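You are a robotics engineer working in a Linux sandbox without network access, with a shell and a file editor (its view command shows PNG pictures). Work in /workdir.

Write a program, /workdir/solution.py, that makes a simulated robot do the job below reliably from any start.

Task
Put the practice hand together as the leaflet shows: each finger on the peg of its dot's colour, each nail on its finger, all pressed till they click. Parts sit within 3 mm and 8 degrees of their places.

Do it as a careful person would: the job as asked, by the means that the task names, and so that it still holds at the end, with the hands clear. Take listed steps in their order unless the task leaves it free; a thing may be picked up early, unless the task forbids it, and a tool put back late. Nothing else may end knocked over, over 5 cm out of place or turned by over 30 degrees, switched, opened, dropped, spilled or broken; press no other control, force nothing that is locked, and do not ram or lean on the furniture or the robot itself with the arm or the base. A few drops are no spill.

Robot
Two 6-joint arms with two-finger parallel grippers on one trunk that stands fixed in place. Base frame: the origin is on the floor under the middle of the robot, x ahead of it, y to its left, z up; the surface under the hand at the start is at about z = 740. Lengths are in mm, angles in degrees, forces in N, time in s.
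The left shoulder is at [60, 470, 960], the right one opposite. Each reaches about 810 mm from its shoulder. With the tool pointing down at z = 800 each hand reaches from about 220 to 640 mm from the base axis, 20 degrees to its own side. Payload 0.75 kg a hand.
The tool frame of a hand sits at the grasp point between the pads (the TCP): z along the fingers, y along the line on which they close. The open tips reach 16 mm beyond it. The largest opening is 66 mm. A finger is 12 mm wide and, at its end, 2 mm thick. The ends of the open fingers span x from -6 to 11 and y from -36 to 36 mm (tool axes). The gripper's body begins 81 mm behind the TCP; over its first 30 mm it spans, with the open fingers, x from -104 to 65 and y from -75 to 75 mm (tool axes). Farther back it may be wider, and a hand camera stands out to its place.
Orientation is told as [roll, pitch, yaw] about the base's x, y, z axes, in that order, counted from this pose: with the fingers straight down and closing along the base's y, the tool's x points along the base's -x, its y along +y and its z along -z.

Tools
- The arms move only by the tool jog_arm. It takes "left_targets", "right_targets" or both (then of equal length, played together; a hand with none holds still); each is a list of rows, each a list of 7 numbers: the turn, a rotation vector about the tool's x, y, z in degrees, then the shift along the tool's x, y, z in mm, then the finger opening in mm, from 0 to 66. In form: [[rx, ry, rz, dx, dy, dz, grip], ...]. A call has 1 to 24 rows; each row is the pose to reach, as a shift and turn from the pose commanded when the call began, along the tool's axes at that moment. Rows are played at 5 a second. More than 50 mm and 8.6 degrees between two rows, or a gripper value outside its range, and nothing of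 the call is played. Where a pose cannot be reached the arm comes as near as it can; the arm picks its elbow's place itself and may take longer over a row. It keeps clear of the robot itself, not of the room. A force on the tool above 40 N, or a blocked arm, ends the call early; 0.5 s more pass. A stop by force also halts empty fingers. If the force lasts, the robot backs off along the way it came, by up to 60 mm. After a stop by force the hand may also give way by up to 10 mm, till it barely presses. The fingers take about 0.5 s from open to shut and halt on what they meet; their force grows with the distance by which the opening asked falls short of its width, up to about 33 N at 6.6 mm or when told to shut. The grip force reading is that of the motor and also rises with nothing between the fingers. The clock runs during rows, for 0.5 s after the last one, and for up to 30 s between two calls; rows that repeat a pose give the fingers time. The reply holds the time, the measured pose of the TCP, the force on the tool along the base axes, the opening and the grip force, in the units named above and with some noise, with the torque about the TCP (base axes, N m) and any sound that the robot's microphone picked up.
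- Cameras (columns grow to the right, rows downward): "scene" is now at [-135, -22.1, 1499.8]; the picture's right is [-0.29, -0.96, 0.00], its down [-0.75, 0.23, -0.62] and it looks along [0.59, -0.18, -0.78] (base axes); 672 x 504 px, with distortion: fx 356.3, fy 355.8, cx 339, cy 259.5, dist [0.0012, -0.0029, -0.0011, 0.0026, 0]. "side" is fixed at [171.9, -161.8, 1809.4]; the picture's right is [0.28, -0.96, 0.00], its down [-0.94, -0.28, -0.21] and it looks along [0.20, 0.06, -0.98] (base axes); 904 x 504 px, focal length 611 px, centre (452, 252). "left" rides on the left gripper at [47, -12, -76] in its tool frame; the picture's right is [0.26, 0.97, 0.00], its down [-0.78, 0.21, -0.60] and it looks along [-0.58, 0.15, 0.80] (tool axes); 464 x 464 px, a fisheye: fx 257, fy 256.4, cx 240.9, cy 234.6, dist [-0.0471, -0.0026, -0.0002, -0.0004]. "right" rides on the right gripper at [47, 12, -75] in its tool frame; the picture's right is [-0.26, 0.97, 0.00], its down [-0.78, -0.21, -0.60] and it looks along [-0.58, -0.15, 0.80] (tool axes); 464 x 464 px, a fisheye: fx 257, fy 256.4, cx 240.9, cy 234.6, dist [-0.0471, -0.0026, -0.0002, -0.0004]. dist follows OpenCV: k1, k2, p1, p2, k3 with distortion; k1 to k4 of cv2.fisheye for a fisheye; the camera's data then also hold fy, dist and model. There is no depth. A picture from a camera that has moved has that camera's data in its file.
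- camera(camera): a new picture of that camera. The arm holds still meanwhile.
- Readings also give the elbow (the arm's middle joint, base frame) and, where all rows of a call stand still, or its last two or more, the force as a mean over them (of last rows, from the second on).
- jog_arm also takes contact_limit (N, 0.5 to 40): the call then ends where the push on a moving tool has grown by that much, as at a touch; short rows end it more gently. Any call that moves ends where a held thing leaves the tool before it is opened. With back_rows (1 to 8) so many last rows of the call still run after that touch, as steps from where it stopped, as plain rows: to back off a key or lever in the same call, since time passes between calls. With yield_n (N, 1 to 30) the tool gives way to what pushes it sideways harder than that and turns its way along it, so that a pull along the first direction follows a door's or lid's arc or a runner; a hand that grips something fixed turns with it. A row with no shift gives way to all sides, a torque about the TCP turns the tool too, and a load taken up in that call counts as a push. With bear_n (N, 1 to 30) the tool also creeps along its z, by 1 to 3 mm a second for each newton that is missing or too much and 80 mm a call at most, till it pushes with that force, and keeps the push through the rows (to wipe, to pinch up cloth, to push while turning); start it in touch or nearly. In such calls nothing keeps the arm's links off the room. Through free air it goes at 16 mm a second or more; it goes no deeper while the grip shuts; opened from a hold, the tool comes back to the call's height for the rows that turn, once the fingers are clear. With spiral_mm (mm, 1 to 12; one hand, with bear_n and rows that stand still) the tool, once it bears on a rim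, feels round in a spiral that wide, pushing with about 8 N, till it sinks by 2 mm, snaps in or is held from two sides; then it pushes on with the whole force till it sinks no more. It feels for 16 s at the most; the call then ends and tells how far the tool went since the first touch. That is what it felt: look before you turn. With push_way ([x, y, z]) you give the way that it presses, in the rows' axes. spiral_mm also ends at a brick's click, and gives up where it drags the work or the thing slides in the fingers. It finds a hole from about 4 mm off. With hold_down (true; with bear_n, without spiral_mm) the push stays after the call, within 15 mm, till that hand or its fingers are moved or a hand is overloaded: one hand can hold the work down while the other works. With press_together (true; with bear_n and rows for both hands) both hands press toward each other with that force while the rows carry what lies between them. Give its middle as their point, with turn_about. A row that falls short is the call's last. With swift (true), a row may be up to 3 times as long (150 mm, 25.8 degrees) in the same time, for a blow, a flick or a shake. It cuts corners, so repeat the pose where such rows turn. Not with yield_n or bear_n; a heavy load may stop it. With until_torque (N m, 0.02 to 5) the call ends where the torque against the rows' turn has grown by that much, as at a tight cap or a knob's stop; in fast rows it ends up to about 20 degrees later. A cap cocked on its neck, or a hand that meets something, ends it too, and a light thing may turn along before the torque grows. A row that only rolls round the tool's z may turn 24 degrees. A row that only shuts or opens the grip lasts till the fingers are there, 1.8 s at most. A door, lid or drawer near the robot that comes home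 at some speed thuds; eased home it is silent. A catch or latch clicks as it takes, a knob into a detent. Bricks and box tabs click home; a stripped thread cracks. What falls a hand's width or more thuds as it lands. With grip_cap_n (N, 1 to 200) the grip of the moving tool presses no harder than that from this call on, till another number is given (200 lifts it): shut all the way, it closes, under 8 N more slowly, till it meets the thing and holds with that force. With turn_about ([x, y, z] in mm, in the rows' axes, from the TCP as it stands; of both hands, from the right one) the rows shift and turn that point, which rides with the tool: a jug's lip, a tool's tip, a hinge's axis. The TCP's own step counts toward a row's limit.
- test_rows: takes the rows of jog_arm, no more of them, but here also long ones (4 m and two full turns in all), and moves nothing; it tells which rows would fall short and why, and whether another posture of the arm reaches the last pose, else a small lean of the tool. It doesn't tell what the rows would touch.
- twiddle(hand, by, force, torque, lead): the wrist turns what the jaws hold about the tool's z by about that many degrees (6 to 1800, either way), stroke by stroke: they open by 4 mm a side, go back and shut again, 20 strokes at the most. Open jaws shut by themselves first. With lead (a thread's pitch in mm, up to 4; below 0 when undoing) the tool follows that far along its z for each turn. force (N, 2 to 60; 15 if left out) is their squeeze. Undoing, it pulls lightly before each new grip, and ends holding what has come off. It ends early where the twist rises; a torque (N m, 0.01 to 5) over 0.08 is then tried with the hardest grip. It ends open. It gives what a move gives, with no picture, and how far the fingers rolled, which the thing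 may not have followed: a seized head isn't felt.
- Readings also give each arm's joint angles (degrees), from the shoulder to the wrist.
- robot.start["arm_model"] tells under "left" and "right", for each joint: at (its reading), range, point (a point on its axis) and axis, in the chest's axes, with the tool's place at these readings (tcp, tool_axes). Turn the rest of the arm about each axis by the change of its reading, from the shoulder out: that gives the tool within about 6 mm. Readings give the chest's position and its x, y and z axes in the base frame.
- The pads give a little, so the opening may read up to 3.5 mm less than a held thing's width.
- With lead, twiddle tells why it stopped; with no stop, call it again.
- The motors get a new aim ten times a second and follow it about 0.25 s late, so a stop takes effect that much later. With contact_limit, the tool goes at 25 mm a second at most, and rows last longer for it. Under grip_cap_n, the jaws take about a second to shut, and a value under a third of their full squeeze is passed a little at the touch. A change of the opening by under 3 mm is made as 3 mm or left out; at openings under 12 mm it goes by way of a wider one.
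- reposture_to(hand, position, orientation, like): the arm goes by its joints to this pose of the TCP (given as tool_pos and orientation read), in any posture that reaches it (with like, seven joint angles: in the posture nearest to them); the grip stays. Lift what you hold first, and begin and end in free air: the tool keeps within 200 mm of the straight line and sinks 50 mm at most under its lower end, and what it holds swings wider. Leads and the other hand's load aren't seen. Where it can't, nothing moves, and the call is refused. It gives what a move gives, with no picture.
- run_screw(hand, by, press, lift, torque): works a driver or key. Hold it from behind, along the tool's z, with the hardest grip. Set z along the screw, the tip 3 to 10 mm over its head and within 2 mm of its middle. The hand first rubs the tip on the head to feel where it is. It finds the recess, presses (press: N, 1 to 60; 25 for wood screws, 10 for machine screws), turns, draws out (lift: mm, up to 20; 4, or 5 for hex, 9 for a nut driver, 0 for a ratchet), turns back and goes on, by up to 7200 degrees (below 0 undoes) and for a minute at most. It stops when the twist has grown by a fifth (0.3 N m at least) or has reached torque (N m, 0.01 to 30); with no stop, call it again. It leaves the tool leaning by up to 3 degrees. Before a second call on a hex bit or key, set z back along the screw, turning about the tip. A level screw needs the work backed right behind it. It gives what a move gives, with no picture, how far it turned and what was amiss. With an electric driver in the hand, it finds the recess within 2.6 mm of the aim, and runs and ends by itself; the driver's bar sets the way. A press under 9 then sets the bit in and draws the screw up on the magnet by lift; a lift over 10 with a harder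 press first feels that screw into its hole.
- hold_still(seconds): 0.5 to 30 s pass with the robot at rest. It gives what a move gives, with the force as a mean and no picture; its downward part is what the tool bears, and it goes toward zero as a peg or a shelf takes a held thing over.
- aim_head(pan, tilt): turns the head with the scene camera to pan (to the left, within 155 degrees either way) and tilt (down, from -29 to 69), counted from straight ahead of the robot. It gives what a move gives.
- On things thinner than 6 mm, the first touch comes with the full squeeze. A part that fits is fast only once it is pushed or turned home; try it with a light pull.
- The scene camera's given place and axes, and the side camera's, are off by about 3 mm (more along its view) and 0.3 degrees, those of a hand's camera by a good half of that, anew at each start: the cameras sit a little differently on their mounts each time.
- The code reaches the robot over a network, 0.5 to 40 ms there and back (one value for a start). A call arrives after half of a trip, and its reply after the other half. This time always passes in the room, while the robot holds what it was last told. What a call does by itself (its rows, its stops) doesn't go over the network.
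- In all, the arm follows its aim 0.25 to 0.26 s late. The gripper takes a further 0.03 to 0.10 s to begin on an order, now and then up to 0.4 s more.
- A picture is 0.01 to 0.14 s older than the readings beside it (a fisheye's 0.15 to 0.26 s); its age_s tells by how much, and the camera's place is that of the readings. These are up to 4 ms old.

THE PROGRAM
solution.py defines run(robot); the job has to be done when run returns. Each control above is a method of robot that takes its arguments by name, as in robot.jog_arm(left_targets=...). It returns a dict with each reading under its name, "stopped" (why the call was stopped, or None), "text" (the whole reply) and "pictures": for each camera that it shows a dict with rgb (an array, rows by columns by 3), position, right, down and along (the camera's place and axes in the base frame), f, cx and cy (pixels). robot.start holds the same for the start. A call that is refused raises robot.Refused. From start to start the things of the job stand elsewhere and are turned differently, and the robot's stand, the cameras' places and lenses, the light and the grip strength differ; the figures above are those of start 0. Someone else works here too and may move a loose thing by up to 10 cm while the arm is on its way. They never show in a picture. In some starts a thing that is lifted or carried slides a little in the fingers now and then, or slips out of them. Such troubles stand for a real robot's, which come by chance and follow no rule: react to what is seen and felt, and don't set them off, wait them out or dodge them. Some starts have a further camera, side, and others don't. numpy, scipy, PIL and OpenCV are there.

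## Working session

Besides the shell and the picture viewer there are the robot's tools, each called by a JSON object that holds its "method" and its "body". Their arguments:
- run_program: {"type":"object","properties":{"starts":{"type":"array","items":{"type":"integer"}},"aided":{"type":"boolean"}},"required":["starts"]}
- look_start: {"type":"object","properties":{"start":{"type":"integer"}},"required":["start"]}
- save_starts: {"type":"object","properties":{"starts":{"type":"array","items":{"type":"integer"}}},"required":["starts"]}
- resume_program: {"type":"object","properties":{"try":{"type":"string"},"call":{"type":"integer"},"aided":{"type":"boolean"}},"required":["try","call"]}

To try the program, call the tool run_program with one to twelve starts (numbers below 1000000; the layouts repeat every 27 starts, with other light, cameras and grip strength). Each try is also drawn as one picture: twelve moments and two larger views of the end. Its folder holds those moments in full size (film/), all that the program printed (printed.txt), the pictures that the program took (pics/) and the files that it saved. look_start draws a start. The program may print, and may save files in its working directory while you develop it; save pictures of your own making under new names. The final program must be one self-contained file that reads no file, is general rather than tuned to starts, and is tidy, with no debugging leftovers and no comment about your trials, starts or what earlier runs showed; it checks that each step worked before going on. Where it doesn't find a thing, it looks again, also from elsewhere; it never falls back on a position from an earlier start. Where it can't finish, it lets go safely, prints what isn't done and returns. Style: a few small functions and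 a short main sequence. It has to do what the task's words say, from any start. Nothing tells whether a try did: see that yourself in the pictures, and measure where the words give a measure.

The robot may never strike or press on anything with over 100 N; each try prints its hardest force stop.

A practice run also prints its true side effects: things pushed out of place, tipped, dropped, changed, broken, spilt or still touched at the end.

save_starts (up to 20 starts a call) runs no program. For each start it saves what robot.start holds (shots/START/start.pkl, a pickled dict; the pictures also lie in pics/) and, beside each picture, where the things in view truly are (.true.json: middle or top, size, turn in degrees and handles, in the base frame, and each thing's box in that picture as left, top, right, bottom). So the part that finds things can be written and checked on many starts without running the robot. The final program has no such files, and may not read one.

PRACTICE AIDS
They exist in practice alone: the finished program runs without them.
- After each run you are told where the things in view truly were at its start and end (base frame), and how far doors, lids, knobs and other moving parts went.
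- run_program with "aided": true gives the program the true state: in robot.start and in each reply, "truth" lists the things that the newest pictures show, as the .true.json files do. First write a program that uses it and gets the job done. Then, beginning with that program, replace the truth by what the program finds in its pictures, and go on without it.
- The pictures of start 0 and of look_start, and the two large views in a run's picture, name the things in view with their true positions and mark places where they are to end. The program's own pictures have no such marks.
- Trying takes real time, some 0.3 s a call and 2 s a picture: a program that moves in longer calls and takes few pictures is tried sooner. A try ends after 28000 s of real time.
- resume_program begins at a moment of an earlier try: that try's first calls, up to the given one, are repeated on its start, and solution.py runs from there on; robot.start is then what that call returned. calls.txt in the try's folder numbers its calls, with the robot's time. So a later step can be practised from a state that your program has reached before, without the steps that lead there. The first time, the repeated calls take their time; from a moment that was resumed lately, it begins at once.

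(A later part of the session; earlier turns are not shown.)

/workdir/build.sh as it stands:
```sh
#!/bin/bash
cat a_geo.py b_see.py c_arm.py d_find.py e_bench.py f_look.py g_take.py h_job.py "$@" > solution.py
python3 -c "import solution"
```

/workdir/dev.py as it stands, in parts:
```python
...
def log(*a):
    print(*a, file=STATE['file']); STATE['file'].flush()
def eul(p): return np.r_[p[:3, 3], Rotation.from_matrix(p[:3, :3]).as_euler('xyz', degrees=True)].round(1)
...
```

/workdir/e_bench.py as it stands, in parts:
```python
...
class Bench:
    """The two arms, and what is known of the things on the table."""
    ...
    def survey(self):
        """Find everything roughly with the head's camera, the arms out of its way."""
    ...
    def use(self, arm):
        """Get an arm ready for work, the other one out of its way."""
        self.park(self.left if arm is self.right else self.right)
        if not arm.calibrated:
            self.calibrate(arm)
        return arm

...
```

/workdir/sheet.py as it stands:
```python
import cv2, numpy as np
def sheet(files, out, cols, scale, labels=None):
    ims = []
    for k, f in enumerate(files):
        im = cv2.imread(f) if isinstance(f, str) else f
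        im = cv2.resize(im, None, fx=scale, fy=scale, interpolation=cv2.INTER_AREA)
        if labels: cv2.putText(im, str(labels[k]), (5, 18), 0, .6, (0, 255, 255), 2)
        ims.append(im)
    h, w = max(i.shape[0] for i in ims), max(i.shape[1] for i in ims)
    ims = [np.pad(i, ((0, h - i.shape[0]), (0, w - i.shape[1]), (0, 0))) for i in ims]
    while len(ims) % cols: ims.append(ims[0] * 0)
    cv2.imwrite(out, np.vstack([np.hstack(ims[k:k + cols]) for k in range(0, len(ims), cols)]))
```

{"method": "run_program", "body": {"starts": [2092,2093,2094,2095,2096,2097,2098,2099,2100,2101,2102,2103]}}

```text
start 2092: the program ran to its end; ended at 1124 s after 582 calls; force stops 0; side effects: none; picture: runs/065_start2092/film.png
truly, at the start (base frame, mm): practice thumb middle [492.0, -49.0, 748.0], turned 176.0 degrees; red false nail middle [492.0, -576.0, 768.0], turned -31.0 degrees; practice index finger middle [490.0, 94.0, 748.0], turned -177.0 degrees; pink false nail middle [490.0, -457.0, 768.0], turned -69.0 degrees; practice middle finger middle [231.0, -27.0, 748.0], turned 8.0 degrees; white false nail middle [490.0, -537.0, 768.0], turned -85.0 degrees; practice ring finger middle [327.0, 211.0, 748.0], turned 112.0 degrees; purple false nail middle [491.0, -616.0, 768.0], turned -101.0 degrees; practice little finger middle [412.0, 128.0, 748.0], turned 126.0 degrees; teal false nail middle [491.0, -496.0, 768.0], turned -117.0 degrees; practice hand base middle [420.0, -250.0, 766.0], turned -90.0 degrees
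truly, at the end (base frame, mm): practice thumb middle [436.0, -170.0, 762.0], turned -90.0 degrees; red false nail middle [422.0, -147.0, 764.0], turned -90.0 degrees; practice index finger middle [369.0, -213.0, 762.0], turned -90.0 degrees; pink false nail middle [337.0, -202.0, 764.0], turned -92.0 degrees; practice middle finger middle [184.0, -104.0, 748.0], turned 7.0 degrees; white false nail middle [490.0, -537.0, 768.0], turned -85.0 degrees; practice ring finger middle [362.0, -279.0, 762.0], turned -91.0 degrees; purple false nail middle [326.0, -285.0, 764.0], turned -93.0 degrees; practice little finger middle [381.0, -308.0, 762.0], turned -90.0 degrees; teal false nail middle [355.0, -321.0, 764.0], turned -90.0 degrees; nail holder middle [496.0, -537.0, 755.0], turned -89.0 degrees
middle: it is not where it was
middle: no hand can bring it to a better place
middle: no hand can bring it to a better place
middle: no hand can bring it to a better place
middle: no hand can bring it to a better place
middle: no hand can bring it to a better place
middle: no hand can bring it to a better place
middle: no hand can bring it to a better place
middle: no hand can bring it to a better place
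middle: no hand can bring it to a better place
middle: no hand can bring it to a better place
middle: no hand can bring it to a better place
middle: no hand can bring it to a better place
middle: no hand can bring it to a better place
middle: no hand can bring it to a better place
middle: no hand can bring it to a better place
not done: middle, white

start 2093: the program ran to its end; ended at 1010 s after 577 calls; force stops 0; side effects: none; picture: runs/065_start2093/film.png
truly, at the start (base frame, mm): practice thumb middle [319.0, 147.0, 748.0], turned -127.0 degrees; red false nail middle [604.0, -588.0, 768.0], turned -4.0 degrees; practice index finger middle [510.0, 158.0, 748.0], turned -20.0 degrees; pink false nail middle [548.0, -483.0, 768.0], turned -42.0 degrees; practice middle finger middle [516.0, -26.0, 748.0], turned 149.0 degrees; white false nail middle [584.0, -554.0, 768.0], turned -58.0 degrees; practice ring finger middle [360.0, 41.0, 748.0], turned 110.0 degrees; purple false nail middle [621.0, -624.0, 768.0], turned -74.0 degrees; practice little finger middle [330.0, -176.0, 748.0], turned -49.0 degrees; teal false nail middle [566.0, -517.0, 768.0], turned -90.0 degrees; practice hand base middle [520.0, -250.0, 766.0], turned -90.0 degrees
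truly, at the end (base frame, mm): practice thumb middle [536.0, -170.0, 762.0], turned -90.0 degrees; red false nail middle [522.0, -148.0, 764.0], turned -89.0 degrees; practice index finger middle [469.0, -213.0, 762.0], turned -90.0 degrees; pink false nail middle [437.0, -202.0, 764.0], turned -90.0 degrees; practice middle finger middle [456.0, -246.0, 762.0], turned -90.0 degrees; white false nail middle [416.0, -243.0, 764.0], turned -90.0 degrees; practice ring finger middle [462.0, -279.0, 762.0], turned -90.0 degrees; purple false nail middle [426.0, -286.0, 764.0], turned -90.0 degrees; practice little finger middle [481.0, -308.0, 762.0], turned -90.0 degrees; teal false nail middle [455.0, -321.0, 764.0], turned -90.0 degrees
all ten parts are in place and have clicked

start 2094: the program ran to its end; ended at 1105 s after 616 calls; force stops 0; side effects: none; picture: runs/065_start2094/film.png
truly, at the start (base frame, mm): practice thumb middle [371.0, 166.0, 748.0], turned -36.0 degrees; red false nail middle [461.0, -514.0, 768.0], turned -9.0 degrees; practice index finger middle [334.0, 51.0, 748.0], turned -88.0 degrees; pink false nail middle [413.0, -405.0, 768.0], turned -47.0 degrees; practice middle finger middle [465.0, 29.0, 748.0], turned 80.0 degrees; white false nail middle [444.0, -478.0, 768.0], turned -63.0 degrees; practice ring finger middle [226.0, -25.0, 748.0], turned 154.0 degrees; purple false nail middle [476.0, -551.0, 768.0], turned -79.0 degrees; practice little finger middle [482.0, 142.0, 748.0], turned -165.0 degrees; teal false nail middle [429.0, -441.0, 768.0], turned -95.0 degrees; practice hand base middle [420.0, -200.0, 766.0], turned -90.0 degrees
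truly, at the end (base frame, mm): practice thumb middle [436.0, -120.0, 762.0], turned -90.0 degrees; red false nail middle [422.0, -97.0, 764.0], turned -89.0 degrees; practice index finger middle [369.0, -163.0, 762.0], turned -90.0 degrees; pink false nail middle [337.0, -152.0, 764.0], turned -92.0 degrees; practice middle finger middle [356.0, -195.0, 762.0], turned -90.0 degrees; white false nail middle [316.0, -192.0, 764.0], turned -91.0 degrees; practice ring finger middle [362.0, -229.0, 762.0], turned -90.0 degrees; purple false nail middle [326.0, -236.0, 764.0], turned -91.0 degrees; practice little finger middle [381.0, -257.0, 762.0], turned -90.0 degrees; teal false nail middle [355.0, -270.0, 764.0], turned -92.0 degrees; nail holder middle [449.0, -477.0, 755.0], turned -66.0 degrees
ring: it is not where it was
all ten parts are in place and have clicked

start 2095: the program ran to its end; ended at 1075 s after 585 calls; force stops 0; side effects: none; picture: runs/065_start2095/film.png
truly, at the start (base frame, mm): practice thumb middle [242.0, -46.0, 748.0], turned 169.0 degrees; red false nail middle [353.0, -596.0, 768.0], turned -33.0 degrees; practice index finger middle [357.0, 206.0, 748.0], turned -2.0 degrees; pink false nail middle [354.0, -477.0, 768.0], turned -71.0 degrees; practice middle finger middle [500.0, 70.0, 748.0], turned -163.0 degrees; white false nail middle [352.0, -557.0, 768.0], turned -87.0 degrees; practice ring finger middle [349.0, 57.0, 748.0], turned -112.0 degrees; purple false nail middle [352.0, -636.0, 768.0], turned -103.0 degrees; practice little finger middle [395.0, -62.0, 748.0], turned -41.0 degrees; teal false nail middle [354.0, -516.0, 768.0], turned -119.0 degrees; practice hand base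 middle [420.0, -300.0, 766.0], turned -90.0 degrees; practice hand leaflet middle [734.0, -294.0, 873.0], turned -77.0 degrees
truly, at the end (base frame, mm): practice thumb middle [436.0, -220.0, 762.0], turned -90.0 degrees; red false nail middle [423.0, -197.0, 764.0], turned -91.0 degrees; practice index finger middle [369.0, -263.0, 762.0], turned -90.0 degrees; pink false nail middle [337.0, -252.0, 764.0], turned -88.0 degrees; practice middle finger middle [356.0, -296.0, 762.0], turned -90.0 degrees; white false nail middle [316.0, -293.0, 764.0], turned -90.0 degrees; practice ring finger middle [362.0, -329.0, 762.0], turned -91.0 degrees; purple false nail middle [326.0, -336.0, 764.0], turned -89.0 degrees; practice little finger middle [381.0, -358.0, 762.0], turned -90.0 degrees; teal false nail middle [355.0, -371.0, 764.0], turned -91.0 degrees; nail holder middle [358.0, -557.0, 755.0], turned -91.0 degrees
middle: it is not where it was
all ten parts are in place and have clicked

start 2096: the program ran to its end; ended at 1990 s after 980 calls; force stops 0; side effects: none; picture: runs/065_start2096/film.png
truly, at the start (base frame, mm): practice thumb middle [548.0, 8.0, 748.0], turned 58.0 degrees; red false nail middle [376.0, -525.0, 768.0], turned -54.0 degrees; practice index finger middle [479.0, 134.0, 748.0], turned -68.0 degrees; pink false nail middle [421.0, -415.0, 768.0], turned -92.0 degrees; practice middle finger middle [323.0, -17.0, 748.0], turned -59.0 degrees; white false nail middle [390.0, -489.0, 768.0], turned -108.0 degrees; practice ring finger middle [335.0, 111.0, 748.0], turned 110.0 degrees; purple false nail middle [360.0, -562.0, 768.0], turned -124.0 degrees; practice little finger middle [388.0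, 242.0, 748.0], turned 120.0 degrees; teal false nail middle [406.0, -451.0, 768.0], turned -140.0 degrees; practice hand base middle [470.0, -200.0, 766.0], turned -90.0 degrees
truly, at the end (base frame, mm): practice thumb middle [548.0, 8.0, 748.0], turned 58.0 degrees; red false nail middle [377.0, -526.0, 768.0], turned -55.0 degrees; practice index finger middle [479.0, 134.0, 748.0], turned -68.0 degrees; pink false nail middle [422.0, -416.0, 768.0], turned -92.0 degrees; practice middle finger middle [406.0, -196.0, 762.0], turned -90.0 degrees; white false nail middle [366.0, -193.0, 764.0], turned -90.0 degrees; practice ring finger middle [335.0, 111.0, 748.0], turned 110.0 degrees; purple false nail middle [361.0, -562.0, 768.0], turned -125.0 degrees; practice little finger middle [388.0, 242.0, 748.0], turned 120.0 degrees; teal false nail middle [408.0, -452.0, 768.0], turned -140.0 degrees; nail holder middle [397.0, -491.0, 755.0], turned -113.0 degrees
thumb: the base is not where it was
thumb: the base is not where it was
thumb: the base is not where it was
thumb: the base is not where it was
thumb: the base is not where it was
thumb: the base is not where it was
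thumb: the base is not where it was
thumb: the base is not where it was
index: the base is not where it was
index: the base is not where it was
index: the base is not where it was
index: the base is not where it was
index: the base is not where it was
index: the base is not where it was
index: the base is not where it was
index: the base is not where it was
ring: the base is not where it was
ring: the base is not where it was
ring: the base is not where it was
ring: the base is not where it was
ring: the base is not where it was
ring: the base is not where it was
ring: the base is not where it was
ring: the base is not where it was
little: the base is not where it was
little: the base is not where it was
little: the base is not where it was
little: the base is not where it was
little: the base is not where it was
little: the base is not where it was
little: the base is not where it was
little: the base is not where it was
thumb: the base is not where it was
thumb: the base is not where it was
thumb: the base is not where it was
thumb: the base is not where it was
thumb: the base is not where it was
thumb: the base is not where it was
thumb: the base is not where it was
thumb: the base is not where it was
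index: the base is not where it was
index: the base is not where it was
index: the base is not where it was
index: the base is not where it was
index: the base is not where it was
index: the base is not where it was
index: the base is not where it was
index: the base is not where it was
ring: the base is not where it was
ring: the base is not where it was
ring: the base is not where it was
ring: the base is not where it was
ring: the base is not where it was
ring: the base is not where it was
ring: the base is not where it was
ring: the base is not where it was
little: the base is not where it was
little: the base is not where it was
little: the base is not where it was
little: the base is not where it was
little: the base is not where it was
little: the base is not where it was
little: the base is not where it was
little: the base is not where it was
not done: thumb, index, ring, little, pink, red, teal, purple

start 2097: the program ran to its end; ended at 999 s after 559 calls; force stops 0; side effects: none; picture: runs/065_start2097/film.png
truly, at the start (base frame, mm): practice thumb middle [479.0, 6.0, 748.0], turned -87.0 degrees; red false nail middle [278.0, -632.0, 768.0], turned -40.0 degrees; practice index finger middle [380.0, 39.0, 748.0], turned 147.0 degrees; pink false nail middle [293.0, -514.0, 768.0], turned -78.0 degrees; practice middle finger middle [435.0, -100.0, 748.0], turned -173.0 degrees; white false nail middle [282.0, -593.0, 768.0], turned -94.0 degrees; practice ring finger middle [251.0, 18.0, 748.0], turned -4.0 degrees; purple false nail middle [271.0, -672.0, 768.0], turned -110.0 degrees; practice little finger middle [363.0, -108.0, 748.0], turned -22.0 degrees; teal false nail middle [288.0, -553.0, 768.0], turned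 -126.0 degrees; practice hand base middle [420.0, -300.0, 766.0], turned -90.0 degrees; practice hand leaflet middle [706.0, -184.0, 873.0], turned -95.0 degrees
truly, at the end (base frame, mm): practice thumb middle [436.0, -220.0, 762.0], turned -90.0 degrees; red false nail middle [422.0, -198.0, 764.0], turned -88.0 degrees; practice index finger middle [369.0, -263.0, 762.0], turned -90.0 degrees; pink false nail middle [338.0, -251.0, 764.0], turned -91.0 degrees; practice middle finger middle [356.0, -296.0, 762.0], turned -90.0 degrees; white false nail middle [316.0, -293.0, 764.0], turned -91.0 degrees; practice ring finger middle [362.0, -329.0, 762.0], turned -90.0 degrees; purple false nail middle [326.0, -336.0, 764.0], turned -90.0 degrees; practice little finger middle [381.0, -358.0, 762.0], turned -90.0 degrees; teal false nail middle [355.0, -371.0, 764.0], turned -92.0 degrees; nail holder middle [287.0, -594.0, 755.0], turned -98.0 degrees
index: it is not where it was
all ten parts are in place and have clicked

start 2098: the program ran to its end; ended at 1261 s after 690 calls; force stops 0; side effects: none; picture: runs/065_start2098/film.png
truly, at the start (base frame, mm): practice thumb middle [472.0, 159.0, 748.0], turned 173.0 degrees; red false nail middle [338.0, -531.0, 768.0], turned -7.0 degrees; practice index finger middle [380.0, 279.0, 748.0], turned 109.0 degrees; pink false nail middle [288.0, -423.0, 768.0], turned -45.0 degrees; practice middle finger middle [323.0, 110.0, 748.0], turned -169.0 degrees; white false nail middle [321.0, -496.0, 768.0], turned -61.0 degrees; practice ring finger middle [275.0, 244.0, 748.0], turned 174.0 degrees; purple false nail middle [354.0, -568.0, 768.0], turned -77.0 degrees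; practice little finger middle [408.0, 60.0, 748.0], turned 97.0 degrees; teal false nail middle [304.0, -459.0, 768.0], turned -93.0 degrees; practice hand base middle [420.0, -200.0, 766.0], turned -90.0 degrees
truly, at the end (base frame, mm): practice thumb middle [436.0, -120.0, 762.0], turned -90.0 degrees; red false nail middle [422.0, -97.0, 764.0], turned -89.0 degrees; practice index finger middle [370.0, -163.0, 762.0], turned -90.0 degrees; pink false nail middle [338.0, -151.0, 764.0], turned -93.0 degrees; practice middle finger middle [356.0, -196.0, 762.0], turned -90.0 degrees; white false nail middle [316.0, -193.0, 764.0], turned -89.0 degrees; practice ring finger middle [362.0, -229.0, 762.0], turned -90.0 degrees; purple false nail middle [326.0, -236.0, 764.0], turned -90.0 degrees; practice little finger middle [381.0, -258.0, 762.0], turned -90.0 degrees; teal false nail middle [355.0, -271.0, 764.0], turned -90.0 degrees; nail holder middle [325.0, -494.0, 755.0], turned -65.0 degrees
ring: it is not where it was
ring: it slipped out of the jaws
all ten parts are in place and have clicked

start 2099: the program ran to its end; ended at 1061 s after 586 calls; force stops 0; side effects: none; picture: runs/065_start2099/film.png
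truly, at the start (base frame, mm): practice thumb middle [460.0, -86.0, 748.0], turned 177.0 degrees; red false nail middle [340.0, -659.0, 768.0], turned -21.0 degrees; practice index finger middle [449.0, 27.0, 748.0], turned 85.0 degrees; pink false nail middle [317.0, -542.0, 768.0], turned -59.0 degrees; practice middle finger middle [366.0, -156.0, 748.0], turned 98.0 degrees; white false nail middle [332.0, -621.0, 768.0], turned -75.0 degrees; practice ring finger middle [283.0, -78.0, 748.0], turned 69.0 degrees; purple false nail middle [347.0, -699.0, 768.0], turned -91.0 degrees; practice little finger middle [229.0, 84.0, 748.0], turned -130.0 degrees; teal false nail middle [325.0, -581.0, 768.0], turned -107.0 degrees; practice hand base middle [420.0, -350.0, 766.0], turned -90.0 degrees; practice hand leaflet middle [703.0, -367.0, 873.0], turned -77.0 degrees; nail holder middle [337.0, -619.0, 755.0], turned -79.0 degrees
truly, at the end (base frame, mm): practice thumb middle [436.0, -270.0, 762.0], turned -90.0 degrees; red false nail middle [422.0, -247.0, 764.0], turned -90.0 degrees; practice index finger middle [369.0, -313.0, 762.0], turned -91.0 degrees; pink false nail middle [337.0, -301.0, 764.0], turned -92.0 degrees; practice middle finger middle [356.0, -346.0, 762.0], turned -90.0 degrees; white false nail middle [316.0, -342.0, 764.0], turned -90.0 degrees; practice ring finger middle [362.0, -379.0, 762.0], turned -90.0 degrees; purple false nail middle [326.0, -386.0, 764.0], turned -93.0 degrees; practice little finger middle [381.0, -408.0, 762.0], turned -90.0 degrees; teal false nail middle [355.0, -421.0, 764.0], turned -90.0 degrees; nail holder middle [338.0, -619.0, 755.0], turned -79.0 degrees
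all ten parts are in place and have clicked

start 2100: the program ran to its end; ended at 1040 s after 587 calls; force stops 0; side effects: none; picture: runs/065_start2100/film.png
truly, at the start (base frame, mm): practice thumb middle [394.0, 53.0, 748.0], turned 93.0 degrees; red false nail middle [491.0, -493.0, 768.0], turned -6.0 degrees; practice index finger middle [523.0, 39.0, 748.0], turned -24.0 degrees; pink false nail middle [438.0, -387.0, 768.0], turned -44.0 degrees; practice middle finger middle [247.0, 12.0, 748.0], turned -168.0 degrees; white false nail middle [472.0, -459.0, 768.0], turned -60.0 degrees; practice ring finger middle [257.0, 291.0, 748.0], turned 6.0 degrees; purple false nail middle [507.0, -530.0, 768.0], turned -76.0 degrees; practice little finger middle [338.0, 228.0, 748.0], turned 98.0 degrees; teal false nail middle [455.0, -422.0, 768.0], turned -92.0 degrees; practice hand base middle [420.0, -150.0, 766.0], turned -90.0 degrees
truly, at the end (base frame, mm): practice thumb middle [436.0, -71.0, 762.0], turned -88.0 degrees; red false nail middle [421.0, -48.0, 764.0], turned -88.0 degrees; practice index finger middle [369.0, -114.0, 762.0], turned -90.0 degrees; pink false nail middle [337.0, -102.0, 764.0], turned -90.0 degrees; practice middle finger middle [356.0, -146.0, 762.0], turned -90.0 degrees; white false nail middle [316.0, -143.0, 764.0], turned -90.0 degrees; practice ring finger middle [362.0, -179.0, 762.0], turned -89.0 degrees; purple false nail middle [327.0, -187.0, 764.0], turned -91.0 degrees; practice little finger middle [381.0, -208.0, 762.0], turned -90.0 degrees; teal false nail middle [355.0, -221.0, 764.0], turned -89.0 degrees
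all ten parts are in place and have clicked

start 2101: the program ran to its end; ended at 1108 s after 619 calls; force stops 0; side effects: none; picture: runs/065_start2101/film.png
truly, at the start (base frame, mm): practice thumb middle [421.0, 68.0, 748.0], turned 126.0 degrees; red false nail middle [356.0, -550.0, 768.0], turned -31.0 degrees; practice index finger middle [583.0, 136.0, 748.0], turned 31.0 degrees; pink false nail middle [353.0, -432.0, 768.0], turned -69.0 degrees; practice middle finger middle [433.0, -62.0, 748.0], turned -25.0 degrees; white false nail middle [354.0, -511.0, 768.0], turned -85.0 degrees; practice ring finger middle [318.0, 204.0, 748.0], turned -164.0 degrees; purple false nail middle [356.0, -591.0, 768.0], turned -101.0 degrees; practice little finger middle [560.0, -12.0, 748.0], turned 57.0 degrees; teal false nail middle [354.0, -470.0, 768.0], turned -117.0 degrees; practice hand base middle [520.0, -250.0, 766.0], turned -90.0 degrees
truly, at the end (base frame, mm): practice thumb middle [536.0, -170.0, 762.0], turned -90.0 degrees; red false nail middle [522.0, -148.0, 764.0], turned -89.0 degrees; practice index finger middle [469.0, -214.0, 762.0], turned -90.0 degrees; pink false nail middle [437.0, -202.0, 764.0], turned -89.0 degrees; practice middle finger middle [456.0, -246.0, 762.0], turned -90.0 degrees; white false nail middle [416.0, -243.0, 764.0], turned -90.0 degrees; practice ring finger middle [462.0, -279.0, 762.0], turned -90.0 degrees; purple false nail middle [426.0, -286.0, 764.0], turned -90.0 degrees; practice little finger middle [481.0, -308.0, 762.0], turned -90.0 degrees; teal false nail middle [455.0, -321.0, 764.0], turned -91.0 degrees; nail holder middle [359.0, -512.0, 755.0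], turned -89.0 degrees
all ten parts are in place and have clicked

start 2102: the program ran to its end; ended at 1189 s after 649 calls; force stops 1, the hardest at 40 N; side effects: none; picture: runs/065_start2102/film.png
truly, at the start (base frame, mm): practice thumb middle [346.0, 91.0, 748.0], turned 27.0 degrees; red false nail middle [462.0, -561.0, 768.0], turned -54.0 degrees; practice index finger middle [460.0, 68.0, 748.0], turned -169.0 degrees; pink false nail middle [505.0, -450.0, 768.0], turned -92.0 degrees; practice middle finger middle [345.0, -44.0, 748.0], turned -85.0 degrees; white false nail middle [475.0, -524.0, 768.0], turned -108.0 degrees; practice ring finger middle [241.0, 107.0, 748.0], turned 19.0 degrees; purple false nail middle [447.0, -598.0, 768.0], turned -124.0 degrees; practice little finger middle [513.0, -39.0, 748.0], turned 29.0 degrees; teal false nail middle [491.0, -487.0, 768.0], turned -140.0 degrees; practice hand base middle [420.0, -250.0, 766.0], turned -90.0 degrees; practice hand leaflet middle [720.0, -129.0, 873.0], turned -73.0 degrees
truly, at the end (base frame, mm): practice thumb middle [436.0, -170.0, 762.0], turned -90.0 degrees; red false nail middle [422.0, -147.0, 764.0], turned -90.0 degrees; practice index finger middle [369.0, -213.0, 762.0], turned -90.0 degrees; pink false nail middle [337.0, -202.0, 764.0], turned -90.0 degrees; practice middle finger middle [356.0, -246.0, 762.0], turned -90.0 degrees; white false nail middle [316.0, -243.0, 764.0], turned -90.0 degrees; practice ring finger middle [362.0, -278.0, 762.0], turned -91.0 degrees; purple false nail middle [326.0, -285.0, 764.0], turned -93.0 degrees; practice little finger middle [381.0, -307.0, 762.0], turned -90.0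 degrees; teal false nail middle [355.0, -321.0, 764.0], turned -91.0 degrees; nail holder middle [481.0, -526.0, 755.0], turned -112.0 degrees
middle: the jaws met something
red: it slipped out of the jaws
all ten parts are in place and have clicked

start 2103: the program ran to its end; ended at 975 s after 559 calls; force stops 0; side effects: none; picture: runs/065_start2103/film.png
truly, at the start (base frame, mm): practice thumb middle [448.0, 36.0, 748.0], turned 153.0 degrees; red false nail middle [529.0, -646.0, 768.0], turned -41.0 degrees; practice index finger middle [408.0, -84.0, 748.0], turned -155.0 degrees; pink false nail middle [547.0, -529.0, 768.0], turned -79.0 degrees; practice middle finger middle [289.0, -94.0, 748.0], turned -89.0 degrees; white false nail middle [534.0, -607.0, 768.0], turned -95.0 degrees; practice ring finger middle [453.0, 197.0, 748.0], turned -82.0 degrees; purple false nail middle [522.0, -686.0, 768.0], turned -111.0 degrees; practice little finger middle [532.0, -53.0, 748.0], turned -61.0 degrees; teal false nail middle [541.0, -567.0, 768.0], turned -127.0 degrees; practice hand base middle [470.0, -300.0, 766.0], turned -90.0 degrees
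truly, at the end (base frame, mm): practice thumb middle [486.0, -220.0, 762.0], turned -90.0 degrees; red false nail middle [472.0, -197.0, 764.0], turned -90.0 degrees; practice index finger middle [420.0, -263.0, 762.0], turned -90.0 degrees; pink false nail middle [388.0, -252.0, 764.0], turned -88.0 degrees; practice middle finger middle [406.0, -296.0, 762.0], turned -90.0 degrees; white false nail middle [366.0, -293.0, 764.0], turned -90.0 degrees; practice ring finger middle [412.0, -329.0, 762.0], turned -90.0 degrees; purple false nail middle [376.0, -337.0, 764.0], turned -90.0 degrees; practice little finger middle [431.0, -357.0, 762.0], turned -90.0 degrees; teal false nail middle [405.0, -371.0, 764.0], turned -90.0 degrees; nail holder middle [542.0, -609.0, 755.0], turned -98.0 degrees
all ten parts are in place and have clicked
```

View /workdir/runs/065_start2092/film.png

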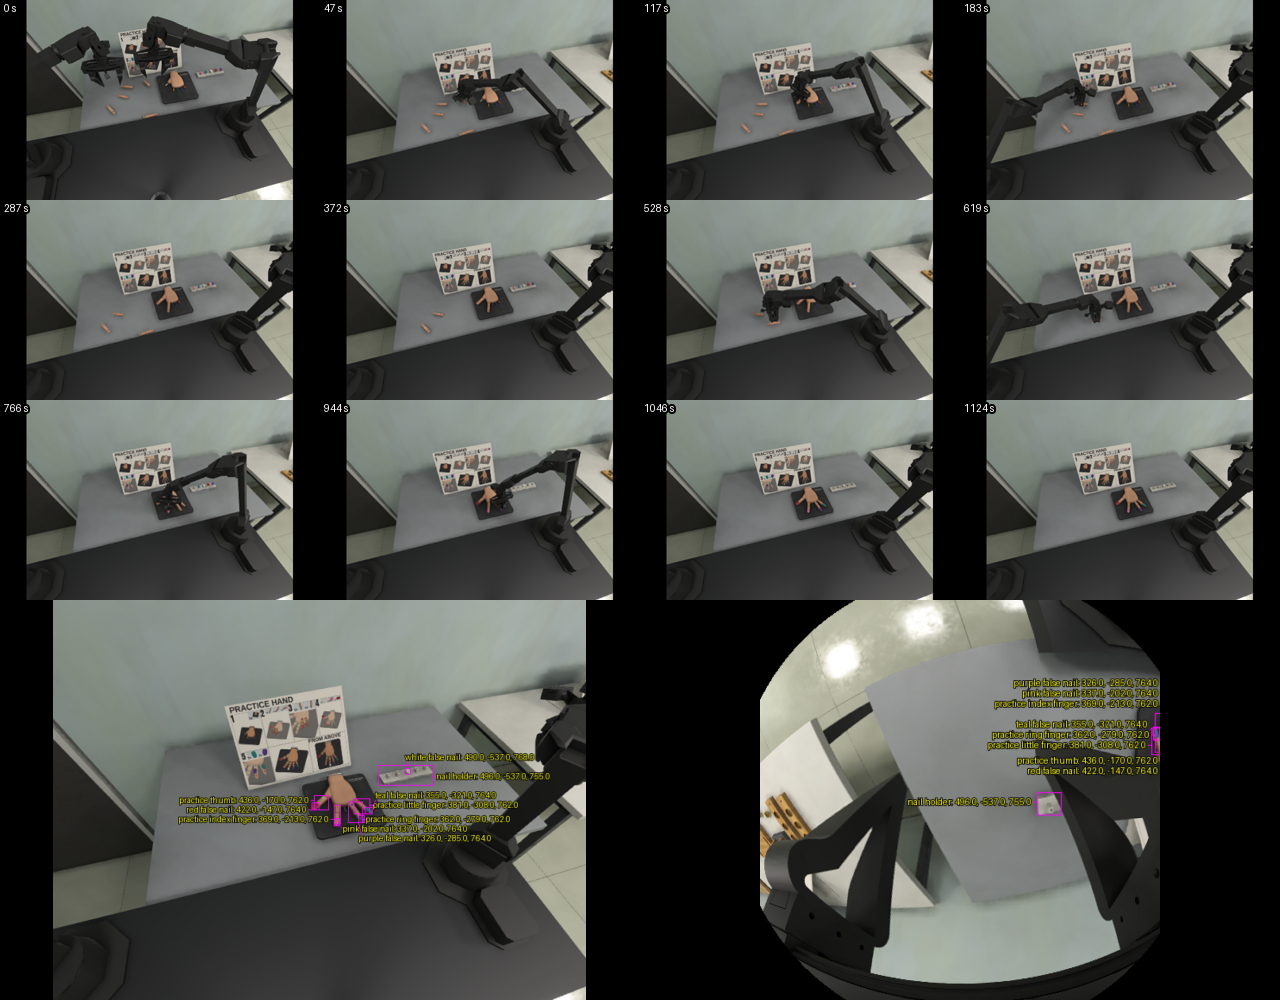

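View /workdir/runs/065_start2096/film.png

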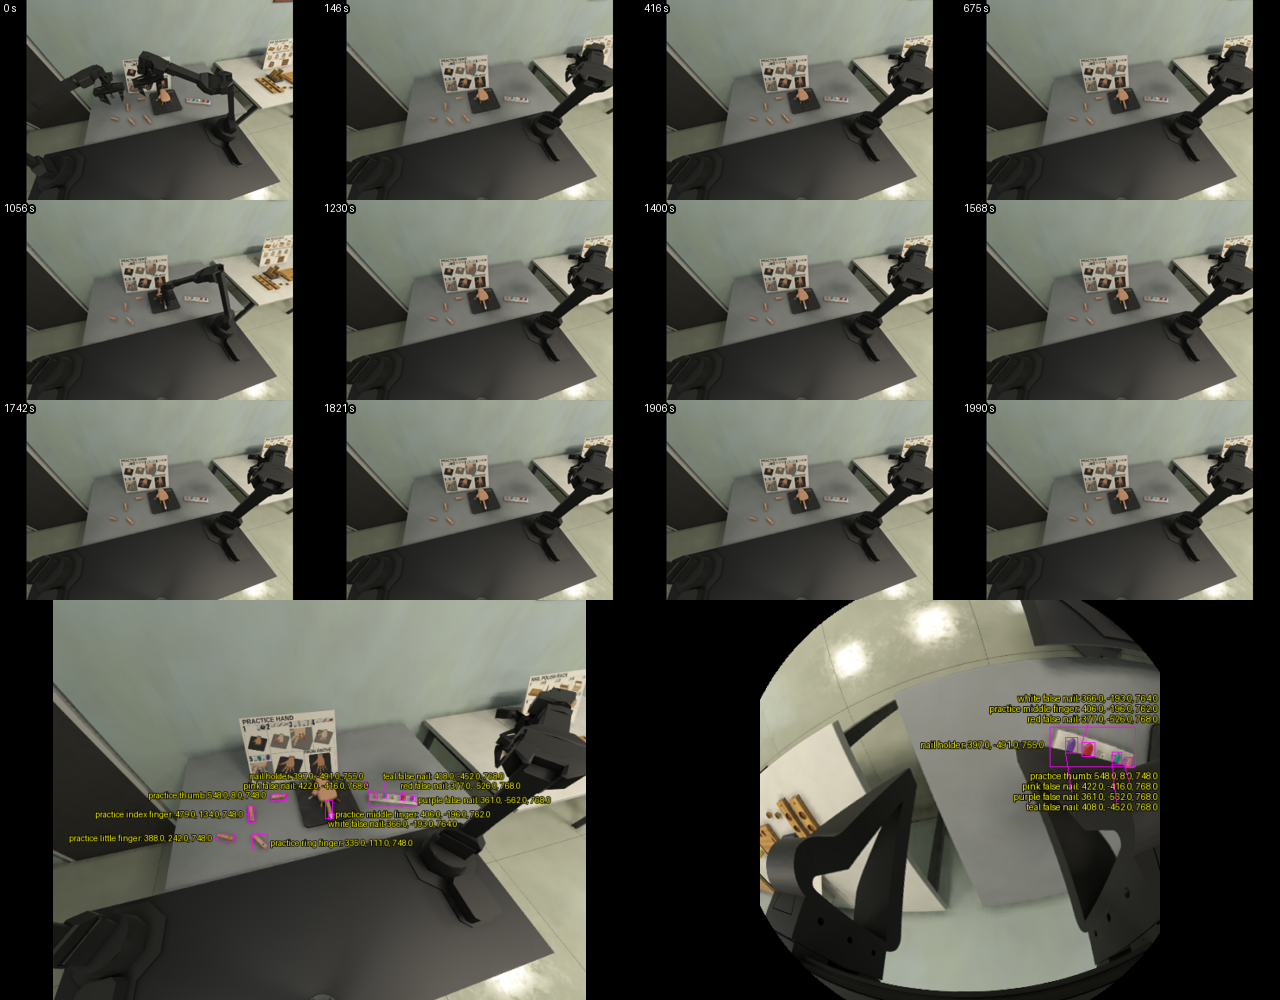

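```bash
cd /workdir && head -40 runs/065_start2096/calls.txt | cut -c1-200; cat pics.py
```

```text
1 0.8 s reposture_to
2 1.5 s reposture_to
3 1.5 s camera
4 1.6 s camera
5 6.6 s jog_arm
6 11.9 s jog_arm
7 12.6 s jog_arm
8 13.7 s aim_head
9 13.7 s camera
10 21.2 s jog_arm
11 22.3 s jog_arm
12 22.3 s camera
13 24.1 s jog_arm
14 24.1 s camera
15 29.5 s jog_arm
16 30.9 s jog_arm
17 31.9 s aim_head
18 31.9 s camera
19 38.1 s jog_arm
20 38.1 s camera
21 40.7 s jog_arm
22 40.7 s camera
23 44.4 s jog_arm
24 44.4 s camera
25 47.5 s jog_arm
26 47.5 s camera
27 50.9 s jog_arm
28 50.9 s camera
29 56.8 s jog_arm
30 58.1 s jog_arm
31 63.4 s jog_arm
32 64.5 s jog_arm
33 64.6 s camera
34 66.3 s jog_arm
35 66.3 s camera
36 68.2 s jog_arm
37 68.2 s camera
38 73.6 s jog_arm
39 74.7 s jog_arm
40 75.8 s aim_head
import sys, os, cv2, numpy as np
d, a, b = sys.argv[1], int(sys.argv[2]), int(sys.argv[3]); cols = int(sys.argv[4]) if len(sys.argv) > 4 else 4
p = sorted((int(x.split('_')[0]), x) for x in os.listdir(d + '/pics') if x.endswith('png') and 'scene' not in x and 'side' not in x)
ims = []
for n, x in p:
    if a <= n <= b:
        im = np.ascontiguousarray(cv2.imread(f'{d}/pics/{x}')[::-1, ::-1][20:400, 40:420]); cv2.putText(im, x[:-4], (5, 18), 0, .6, (0, 255, 255), 2); ims.append(im)
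ims = ims[:20]
while len(ims) % cols: ims.append(ims[0] * 0)
cv2.imwrite('view/a.png', np.vstack([np.hstack(ims[k:k + cols]) for k in range(0, len(ims), cols)]))
```

```bash
cd /workdir && python3 pics.py runs/065_start2096 0 60 4; python3 - <<'E'
import os
p=sorted((int(x.split('_')[0]),x) for x in os.listdir('runs/065_start2096/pics') if x.endswith('png'))
print([x for n,x in p[:40]])
E
```

```text
['000_left.png', '000_right.png', '000_scene.png', '000_side.png', '003_right.png', '004_left.png', '011_scene.png', '015_left.png', '017_left.png', '022_scene.png', '025_right.png', '027_right.png', '030_right.png', '032_right.png', '035_right.png', '042_left.png', '044_left.png', '046_left.png', '051_scene.png', '054_right.png', '061_left.png', '063_left.png', '068_scene.png', '071_right.png', '078_left.png', '080_left.png', '085_scene.png', '087_right.png', '094_left.png', '096_left.png', '101_scene.png', '103_right.png', '109_left.png', '112_left.png', '116_scene.png', '118_right.png', '124_left.png', '126_left.png', '131_left.png', '135_scene.png']
```

View /workdir/view/a.png

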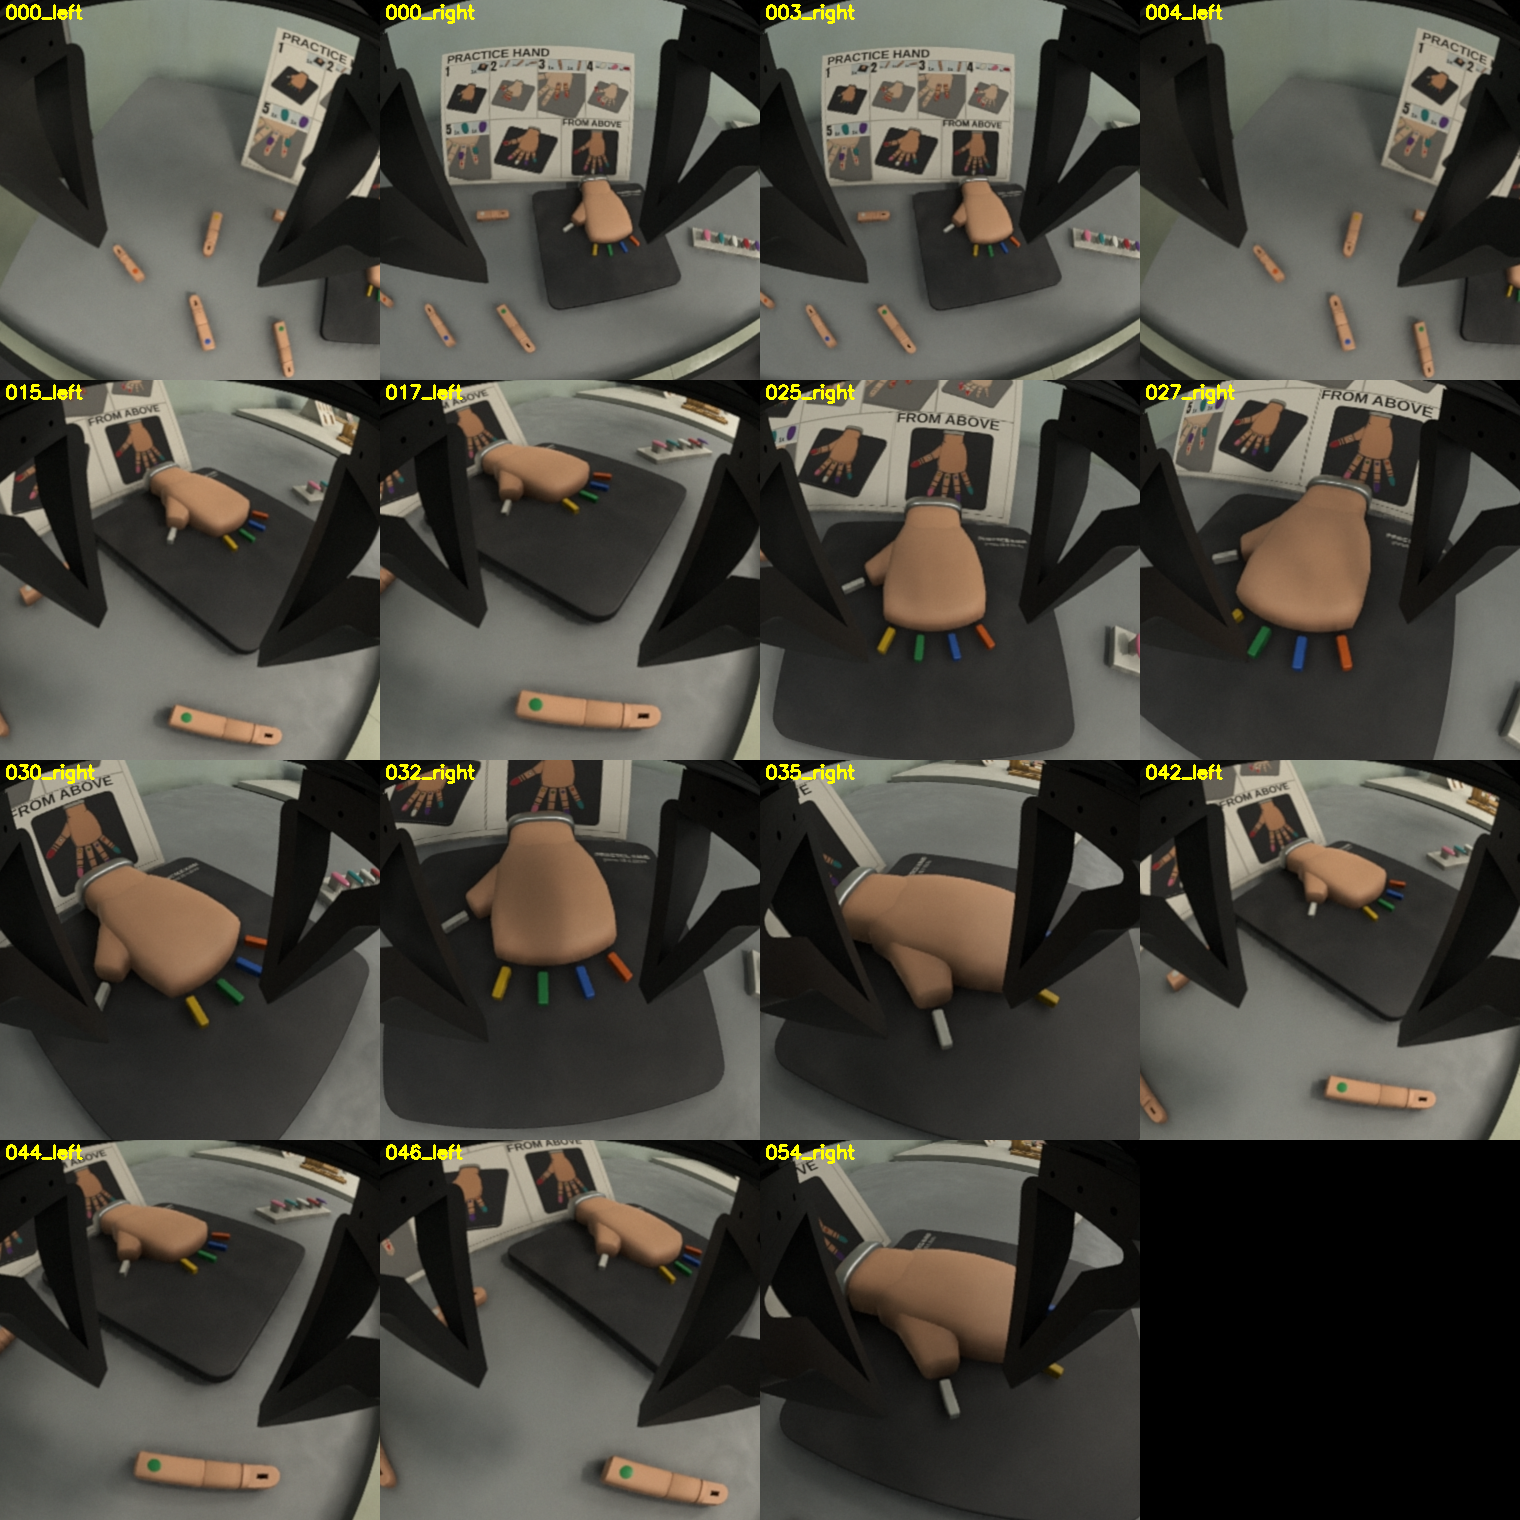

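{"method": "save_starts", "body": {"starts": [2096,2092]}}

```text
shots/2096: start.pkl, pics/000_scene.true.json, pics/000_right.true.json, pics/000_left.true.json, pics/000_side.true.json
shots/2092: start.pkl, pics/000_scene.true.json, pics/000_right.true.json, pics/000_left.true.json, pics/000_side.true.json
```

```bash
cd /workdir && cat runs/065_start2096/pics/015_left.json; echo; cat off.py | head -60; cat v46.py | head -40
```

```text
{"position": [343.7, 29.4, 945.6], "right": [0.7657, 0.6433, 0.0014], "down": [0.5149, -0.6141, 0.5982], "along": [0.3857, -0.4573, -0.8013], "f": 257.0, "cx": 240.9, "cy": 234.6, "fy": 256.4, "dist": [-0.0471, -0.0026, -0.0002, -0.0004], "model": "fisheye", "age_s": 0.178}
from solution import *
import solution as S
class Fake:
    class Refused(Exception): pass
    start=None
def bench_of(run,part):
    return revive(Fake,f'/workdir/runs/{run}/state_{part}.pkl')
import sys; STATE['file']=sys.stdout
import sys, pickle, time, numpy as np, cv2
from solution import *
np.set_printoptions(precision=1, suppress=True, linewidth=200)
def eul(p): return np.r_[p[:3, 3], Rotation.from_matrix(p[:3, :3]).as_euler('xyz', degrees=True)].round(1)
L = pickle.load(open('runs/062_start2088/log.pkl', 'rb'))
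def view(k):
    v = View.__new__(View); v.__dict__.update(L[k]['view']); v.image = v.image.astype(np.float32)
    t = L[k]['tool']; v.hiding = moved(jaw_shape(t[2]), t[1]); return v
b = Bench.__new__(Bench); b.mounted = L[9]['mounted']; b.base = L[9]['fits'][-1][3]; b.leaflet = None; b.rack = None; b.last_seen = {}
b.holder = twist(346, -446, 769)
name = 'red'; shape = loose_shape(name)
def align(v):
    base = b.base; find_hand(b, v, 8); shift = base @ inv(b.base); b.base = base
    v.pose = shift @ v.pose; v.hiding = moved(v.hiding, shift)
def draw(v, pose):
    im = cv2.resize(np.clip(v.image, 0, 255).astype(np.uint8)[..., ::-1], None, fx=5, fy=5, interpolation=cv2.INTER_CUBIC)
    for u in v.outline(shape, pose)[1]: cv2.circle(im, tuple(int(x) for x in ((u + .5) * 5 - .5)), 2, (0, 255, 255), -1)
    c = (v.pixels(place(pose, [(-5, 0, 0)]))[0] * 5).astype(int)
    return np.pad(im, ((150, 150), (150, 150), (0, 0)))[c[1]:c[1] + 300, c[0]:c[0] + 300][::-1, ::-1]
ims = []
for i, j in ((8, 9), (11, 12), (20, 21), (51, 52), (51, 53), (54, 52), (55, 53)):
  for al in (0, 1):
    v1, v2 = view(i), view(j)
    if al: align(v1); align(v2)
    spots = sorted(b.spots_like(name, v1), key=lambda s: norm(s[:2, 3] - (422, -43)))
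    if not spots: print('no spot'); continue
    fits = weigh_all(v1, name, spots[0]); t0 = time.time(); res = []
    for _, rest, spot in fits:
        pose = v2.fit(shape, spot @ rest, (8, 8, 8, 30, 30, 30), (14, 10, 8, 6, 4, 3, 2, 2), [v1])[0]
        res.append((sum((v.agreement(shape, pose) - .3).sum() for v in (v1, v2)), pose))
    res.sort(key=first, reverse=True)
    print(i, j, al, 'spot', spots[0][:3, 3], 'rest %.0f' % fits[0][0], [round(r[0]) for r in res[:6]], eul(res[0][1]), 'tilt %.0f' % tilt(res[0][1]), '%.1fs' % (time.time() - t0))
    if al: ims.append(np.vstack([draw(v1, res[0][1]), draw(v2, res[0][1])]))
cv2.imwrite('view/a.png', np.hstack(ims))
```

```bash
cd /workdir && cat > x15.py <<'E'


def main(robot):
    bench = Bench(robot)
    for arm in (bench.left, bench.right, bench.left, bench.left):
        try:
            bench.survey(); log('base', eul(bench.base))
            bench.use(arm); log('RESULT', arm.name, arm.offset, eul(bench.base))
        except Trouble: pass
E
./build.sh dev.py x15.py
```

```text
(no output)
```

{"method": "run_program", "body": {"starts": [2096]}}

```text
start 2096: the program ran to its end; ended at 83 s after 47 calls; force stops 0; side effects: none; picture: runs/067_start2096/film.png
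truly, at the start (base frame, mm): practice thumb middle [548.0, 8.0, 748.0], turned 58.0 degrees; red false nail middle [376.0, -525.0, 768.0], turned -54.0 degrees; practice index finger middle [479.0, 134.0, 748.0], turned -68.0 degrees; pink false nail middle [421.0, -415.0, 768.0], turned -92.0 degrees; practice middle finger middle [323.0, -17.0, 748.0], turned -59.0 degrees; white false nail middle [390.0, -489.0, 768.0], turned -108.0 degrees; practice ring finger middle [335.0, 111.0, 748.0], turned 110.0 degrees; purple false nail middle [360.0, -562.0, 768.0], turned -124.0 degrees; practice little finger middle [388.0, 242.0, 748.0], turned 120.0 degrees; teal false nail middle [406.0, -451.0, 768.0], turned -140.0 degrees; practice hand base middle [470.0, -200.0, 766.0], turned -90.0 degrees
truly, at the end (base frame, mm): practice thumb middle [548.0, 8.0, 748.0], turned 58.0 degrees; red false nail middle [376.0, -525.0, 768.0], turned -54.0 degrees; practice index finger middle [479.0, 134.0, 748.0], turned -68.0 degrees; pink false nail middle [421.0, -415.0, 768.0], turned -92.0 degrees; practice middle finger middle [323.0, -17.0, 748.0], turned -59.0 degrees; white false nail middle [390.0, -489.0, 768.0], turned -108.0 degrees; practice ring finger middle [335.0, 111.0, 748.0], turned 110.0 degrees; purple false nail middle [360.0, -562.0, 768.0], turned -124.0 degrees; practice little finger middle [388.0, 242.0, 748.0], turned 120.0 degrees; teal false nail middle [406.0, -451.0, 768.0], turned -140.0 degrees; practice hand base middle [470.0, -200.0, 766.0], turned -90.0 degrees; practice hand leaflet middle [726.0, -102.0, 873.0], turned -95.0 degrees; nail holder middle [395.0, -491.0, 755.0], turned -112.0 degrees
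```

```bash
cd /workdir && grep -v " mv " runs/067_start2096/log.txt | cut -c1-170; cat ov.py
```

```text
   [0] find_jaws other 0.84 n287 [-0.12 -1.7  -1.13 -0.05  0.02  0.14]
   [1] find_jaws other 0.78 n290 [ 1.05  1.89  0.28  0.09 -0.02 -0.01]
   rectangle 250 0.26 [ 466. -196.  740.    0.    0.    0.]
   [2] survey base 0.96 n116 [-0.04 -1.23  0.   -0.   -0.01  0.19]
   rectangle 52 0.43 [ 395.13 -490.64  740.      0.      0.    -21.  ]
base [ 466.  -197.2  754.     0.     0.     0.2]
calibrate left call 9 clock 13.7 real 10
   [3] calibrate base 0.82 n252 [ 3.29 -6.82 -5.86  3.   -1.51  0.72]
   [4] calibrate base 0.82 n280 [ 1.32  1.02 -0.15  0.2  -0.19 -0.09]
   [5] calibrate base 0.46 n251 [-1.88  5.74  4.37  1.31 -2.59  4.66]
TROUBLE the base is not where it was call 16
   rectangle 250 0.26 [ 466. -196.  740.    0.    0.    0.]
   [6] survey base 0.95 n116 [-0.15 -1.08  0.   -0.   -0.01  0.16]
   rectangle 52 0.4 [ 395.13 -490.64  740.      0.      0.    -21.  ]
base [ 465.8 -197.1  754.     0.     0.     0.2]
calibrate right call 20 clock 33.3 real 24
   [7] calibrate base 0.97 n424 [ 0.26 -1.74  1.94  3.5  -0.5   1.8 ]
   [8] calibrate base 0.98 n465 [ 0.07  0.02 -0.67 -0.14  0.07  0.  ]
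   [9] calibrate base 0.94 n439 [ 0.71  0.48 -0.19  0.33  0.15 -0.13]
   [10] calibrate base 0.95 n478 [ 0.02 -0.21  0.01  0.02  0.06  0.03]
RESULT right [ 0.86  0.4  -0.53 -2.7   2.68 -4.02] [ 462.6 -201.5  754.     0.     0.     0.1]
   rectangle 250 0.26 [ 466. -196.  740.    0.    0.    0.]
   [11] survey base 0.94 n116 [-0.16 -1.3   0.   -0.   -0.    0.14]
   rectangle 52 0.42 [ 395.13 -490.64  740.      0.      0.    -21.  ]
base [ 465.8 -197.3  754.     0.     0.     0.1]
calibrate left call 31 clock 54.5 real 38
   [12] calibrate base 0.85 n253 [ 0.28 -2.79 -1.47  0.1   0.11 -0.98]
   [13] calibrate base 0.84 n282 [-0.96  0.73  1.33  0.17 -0.16 -0.06]
   [14] calibrate base 0.47 n253 [-2.4   7.72  4.84  0.83 -1.64  3.8 ]
TROUBLE the base is not where it was call 38
   rectangle 250 0.25 [ 466. -196.  740.    0.    0.    0.]
   [15] survey base 0.96 n116 [-0.14 -1.24  0.   -0.   -0.01  0.12]
   rectangle 52 0.4 [ 395.13 -490.64  740.      0.      0.    -21.  ]
base [ 465.9 -197.2  754.     0.     0.     0.1]
calibrate left call 42 clock 73.5 real 51
   [16] calibrate base 0.84 n251 [ 0.01 -1.09  0.04 -0.07  0.19 -1.26]
   [17] calibrate base 0.59 n285 [-2.   12.24  7.18  0.75 -0.12  0.15]
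TROUBLE the base is not where it was call 47
import sys,glob
from sheet import sheet
f=sorted(glob.glob(sys.argv[1]+'/ov_*.jpg'))
if len(sys.argv)>2: f=[x for x in f if eval(sys.argv[2],dict(i=int(x.split('ov_')[1][:3]),t=x.split('ov_')[1][4:-4]))]
cols=int(sys.argv[3]) if len(sys.argv)>3 else 4
sheet(f,'view/a.png',cols,min(1,1800/cols/928),[x.split('ov_')[1][:-4] for x in f])
```

```bash
cd /workdir && python3 ov.py runs/067_start2096 "i in (3,4,5,14,16,17)" 3
```

```text
(no output)
```

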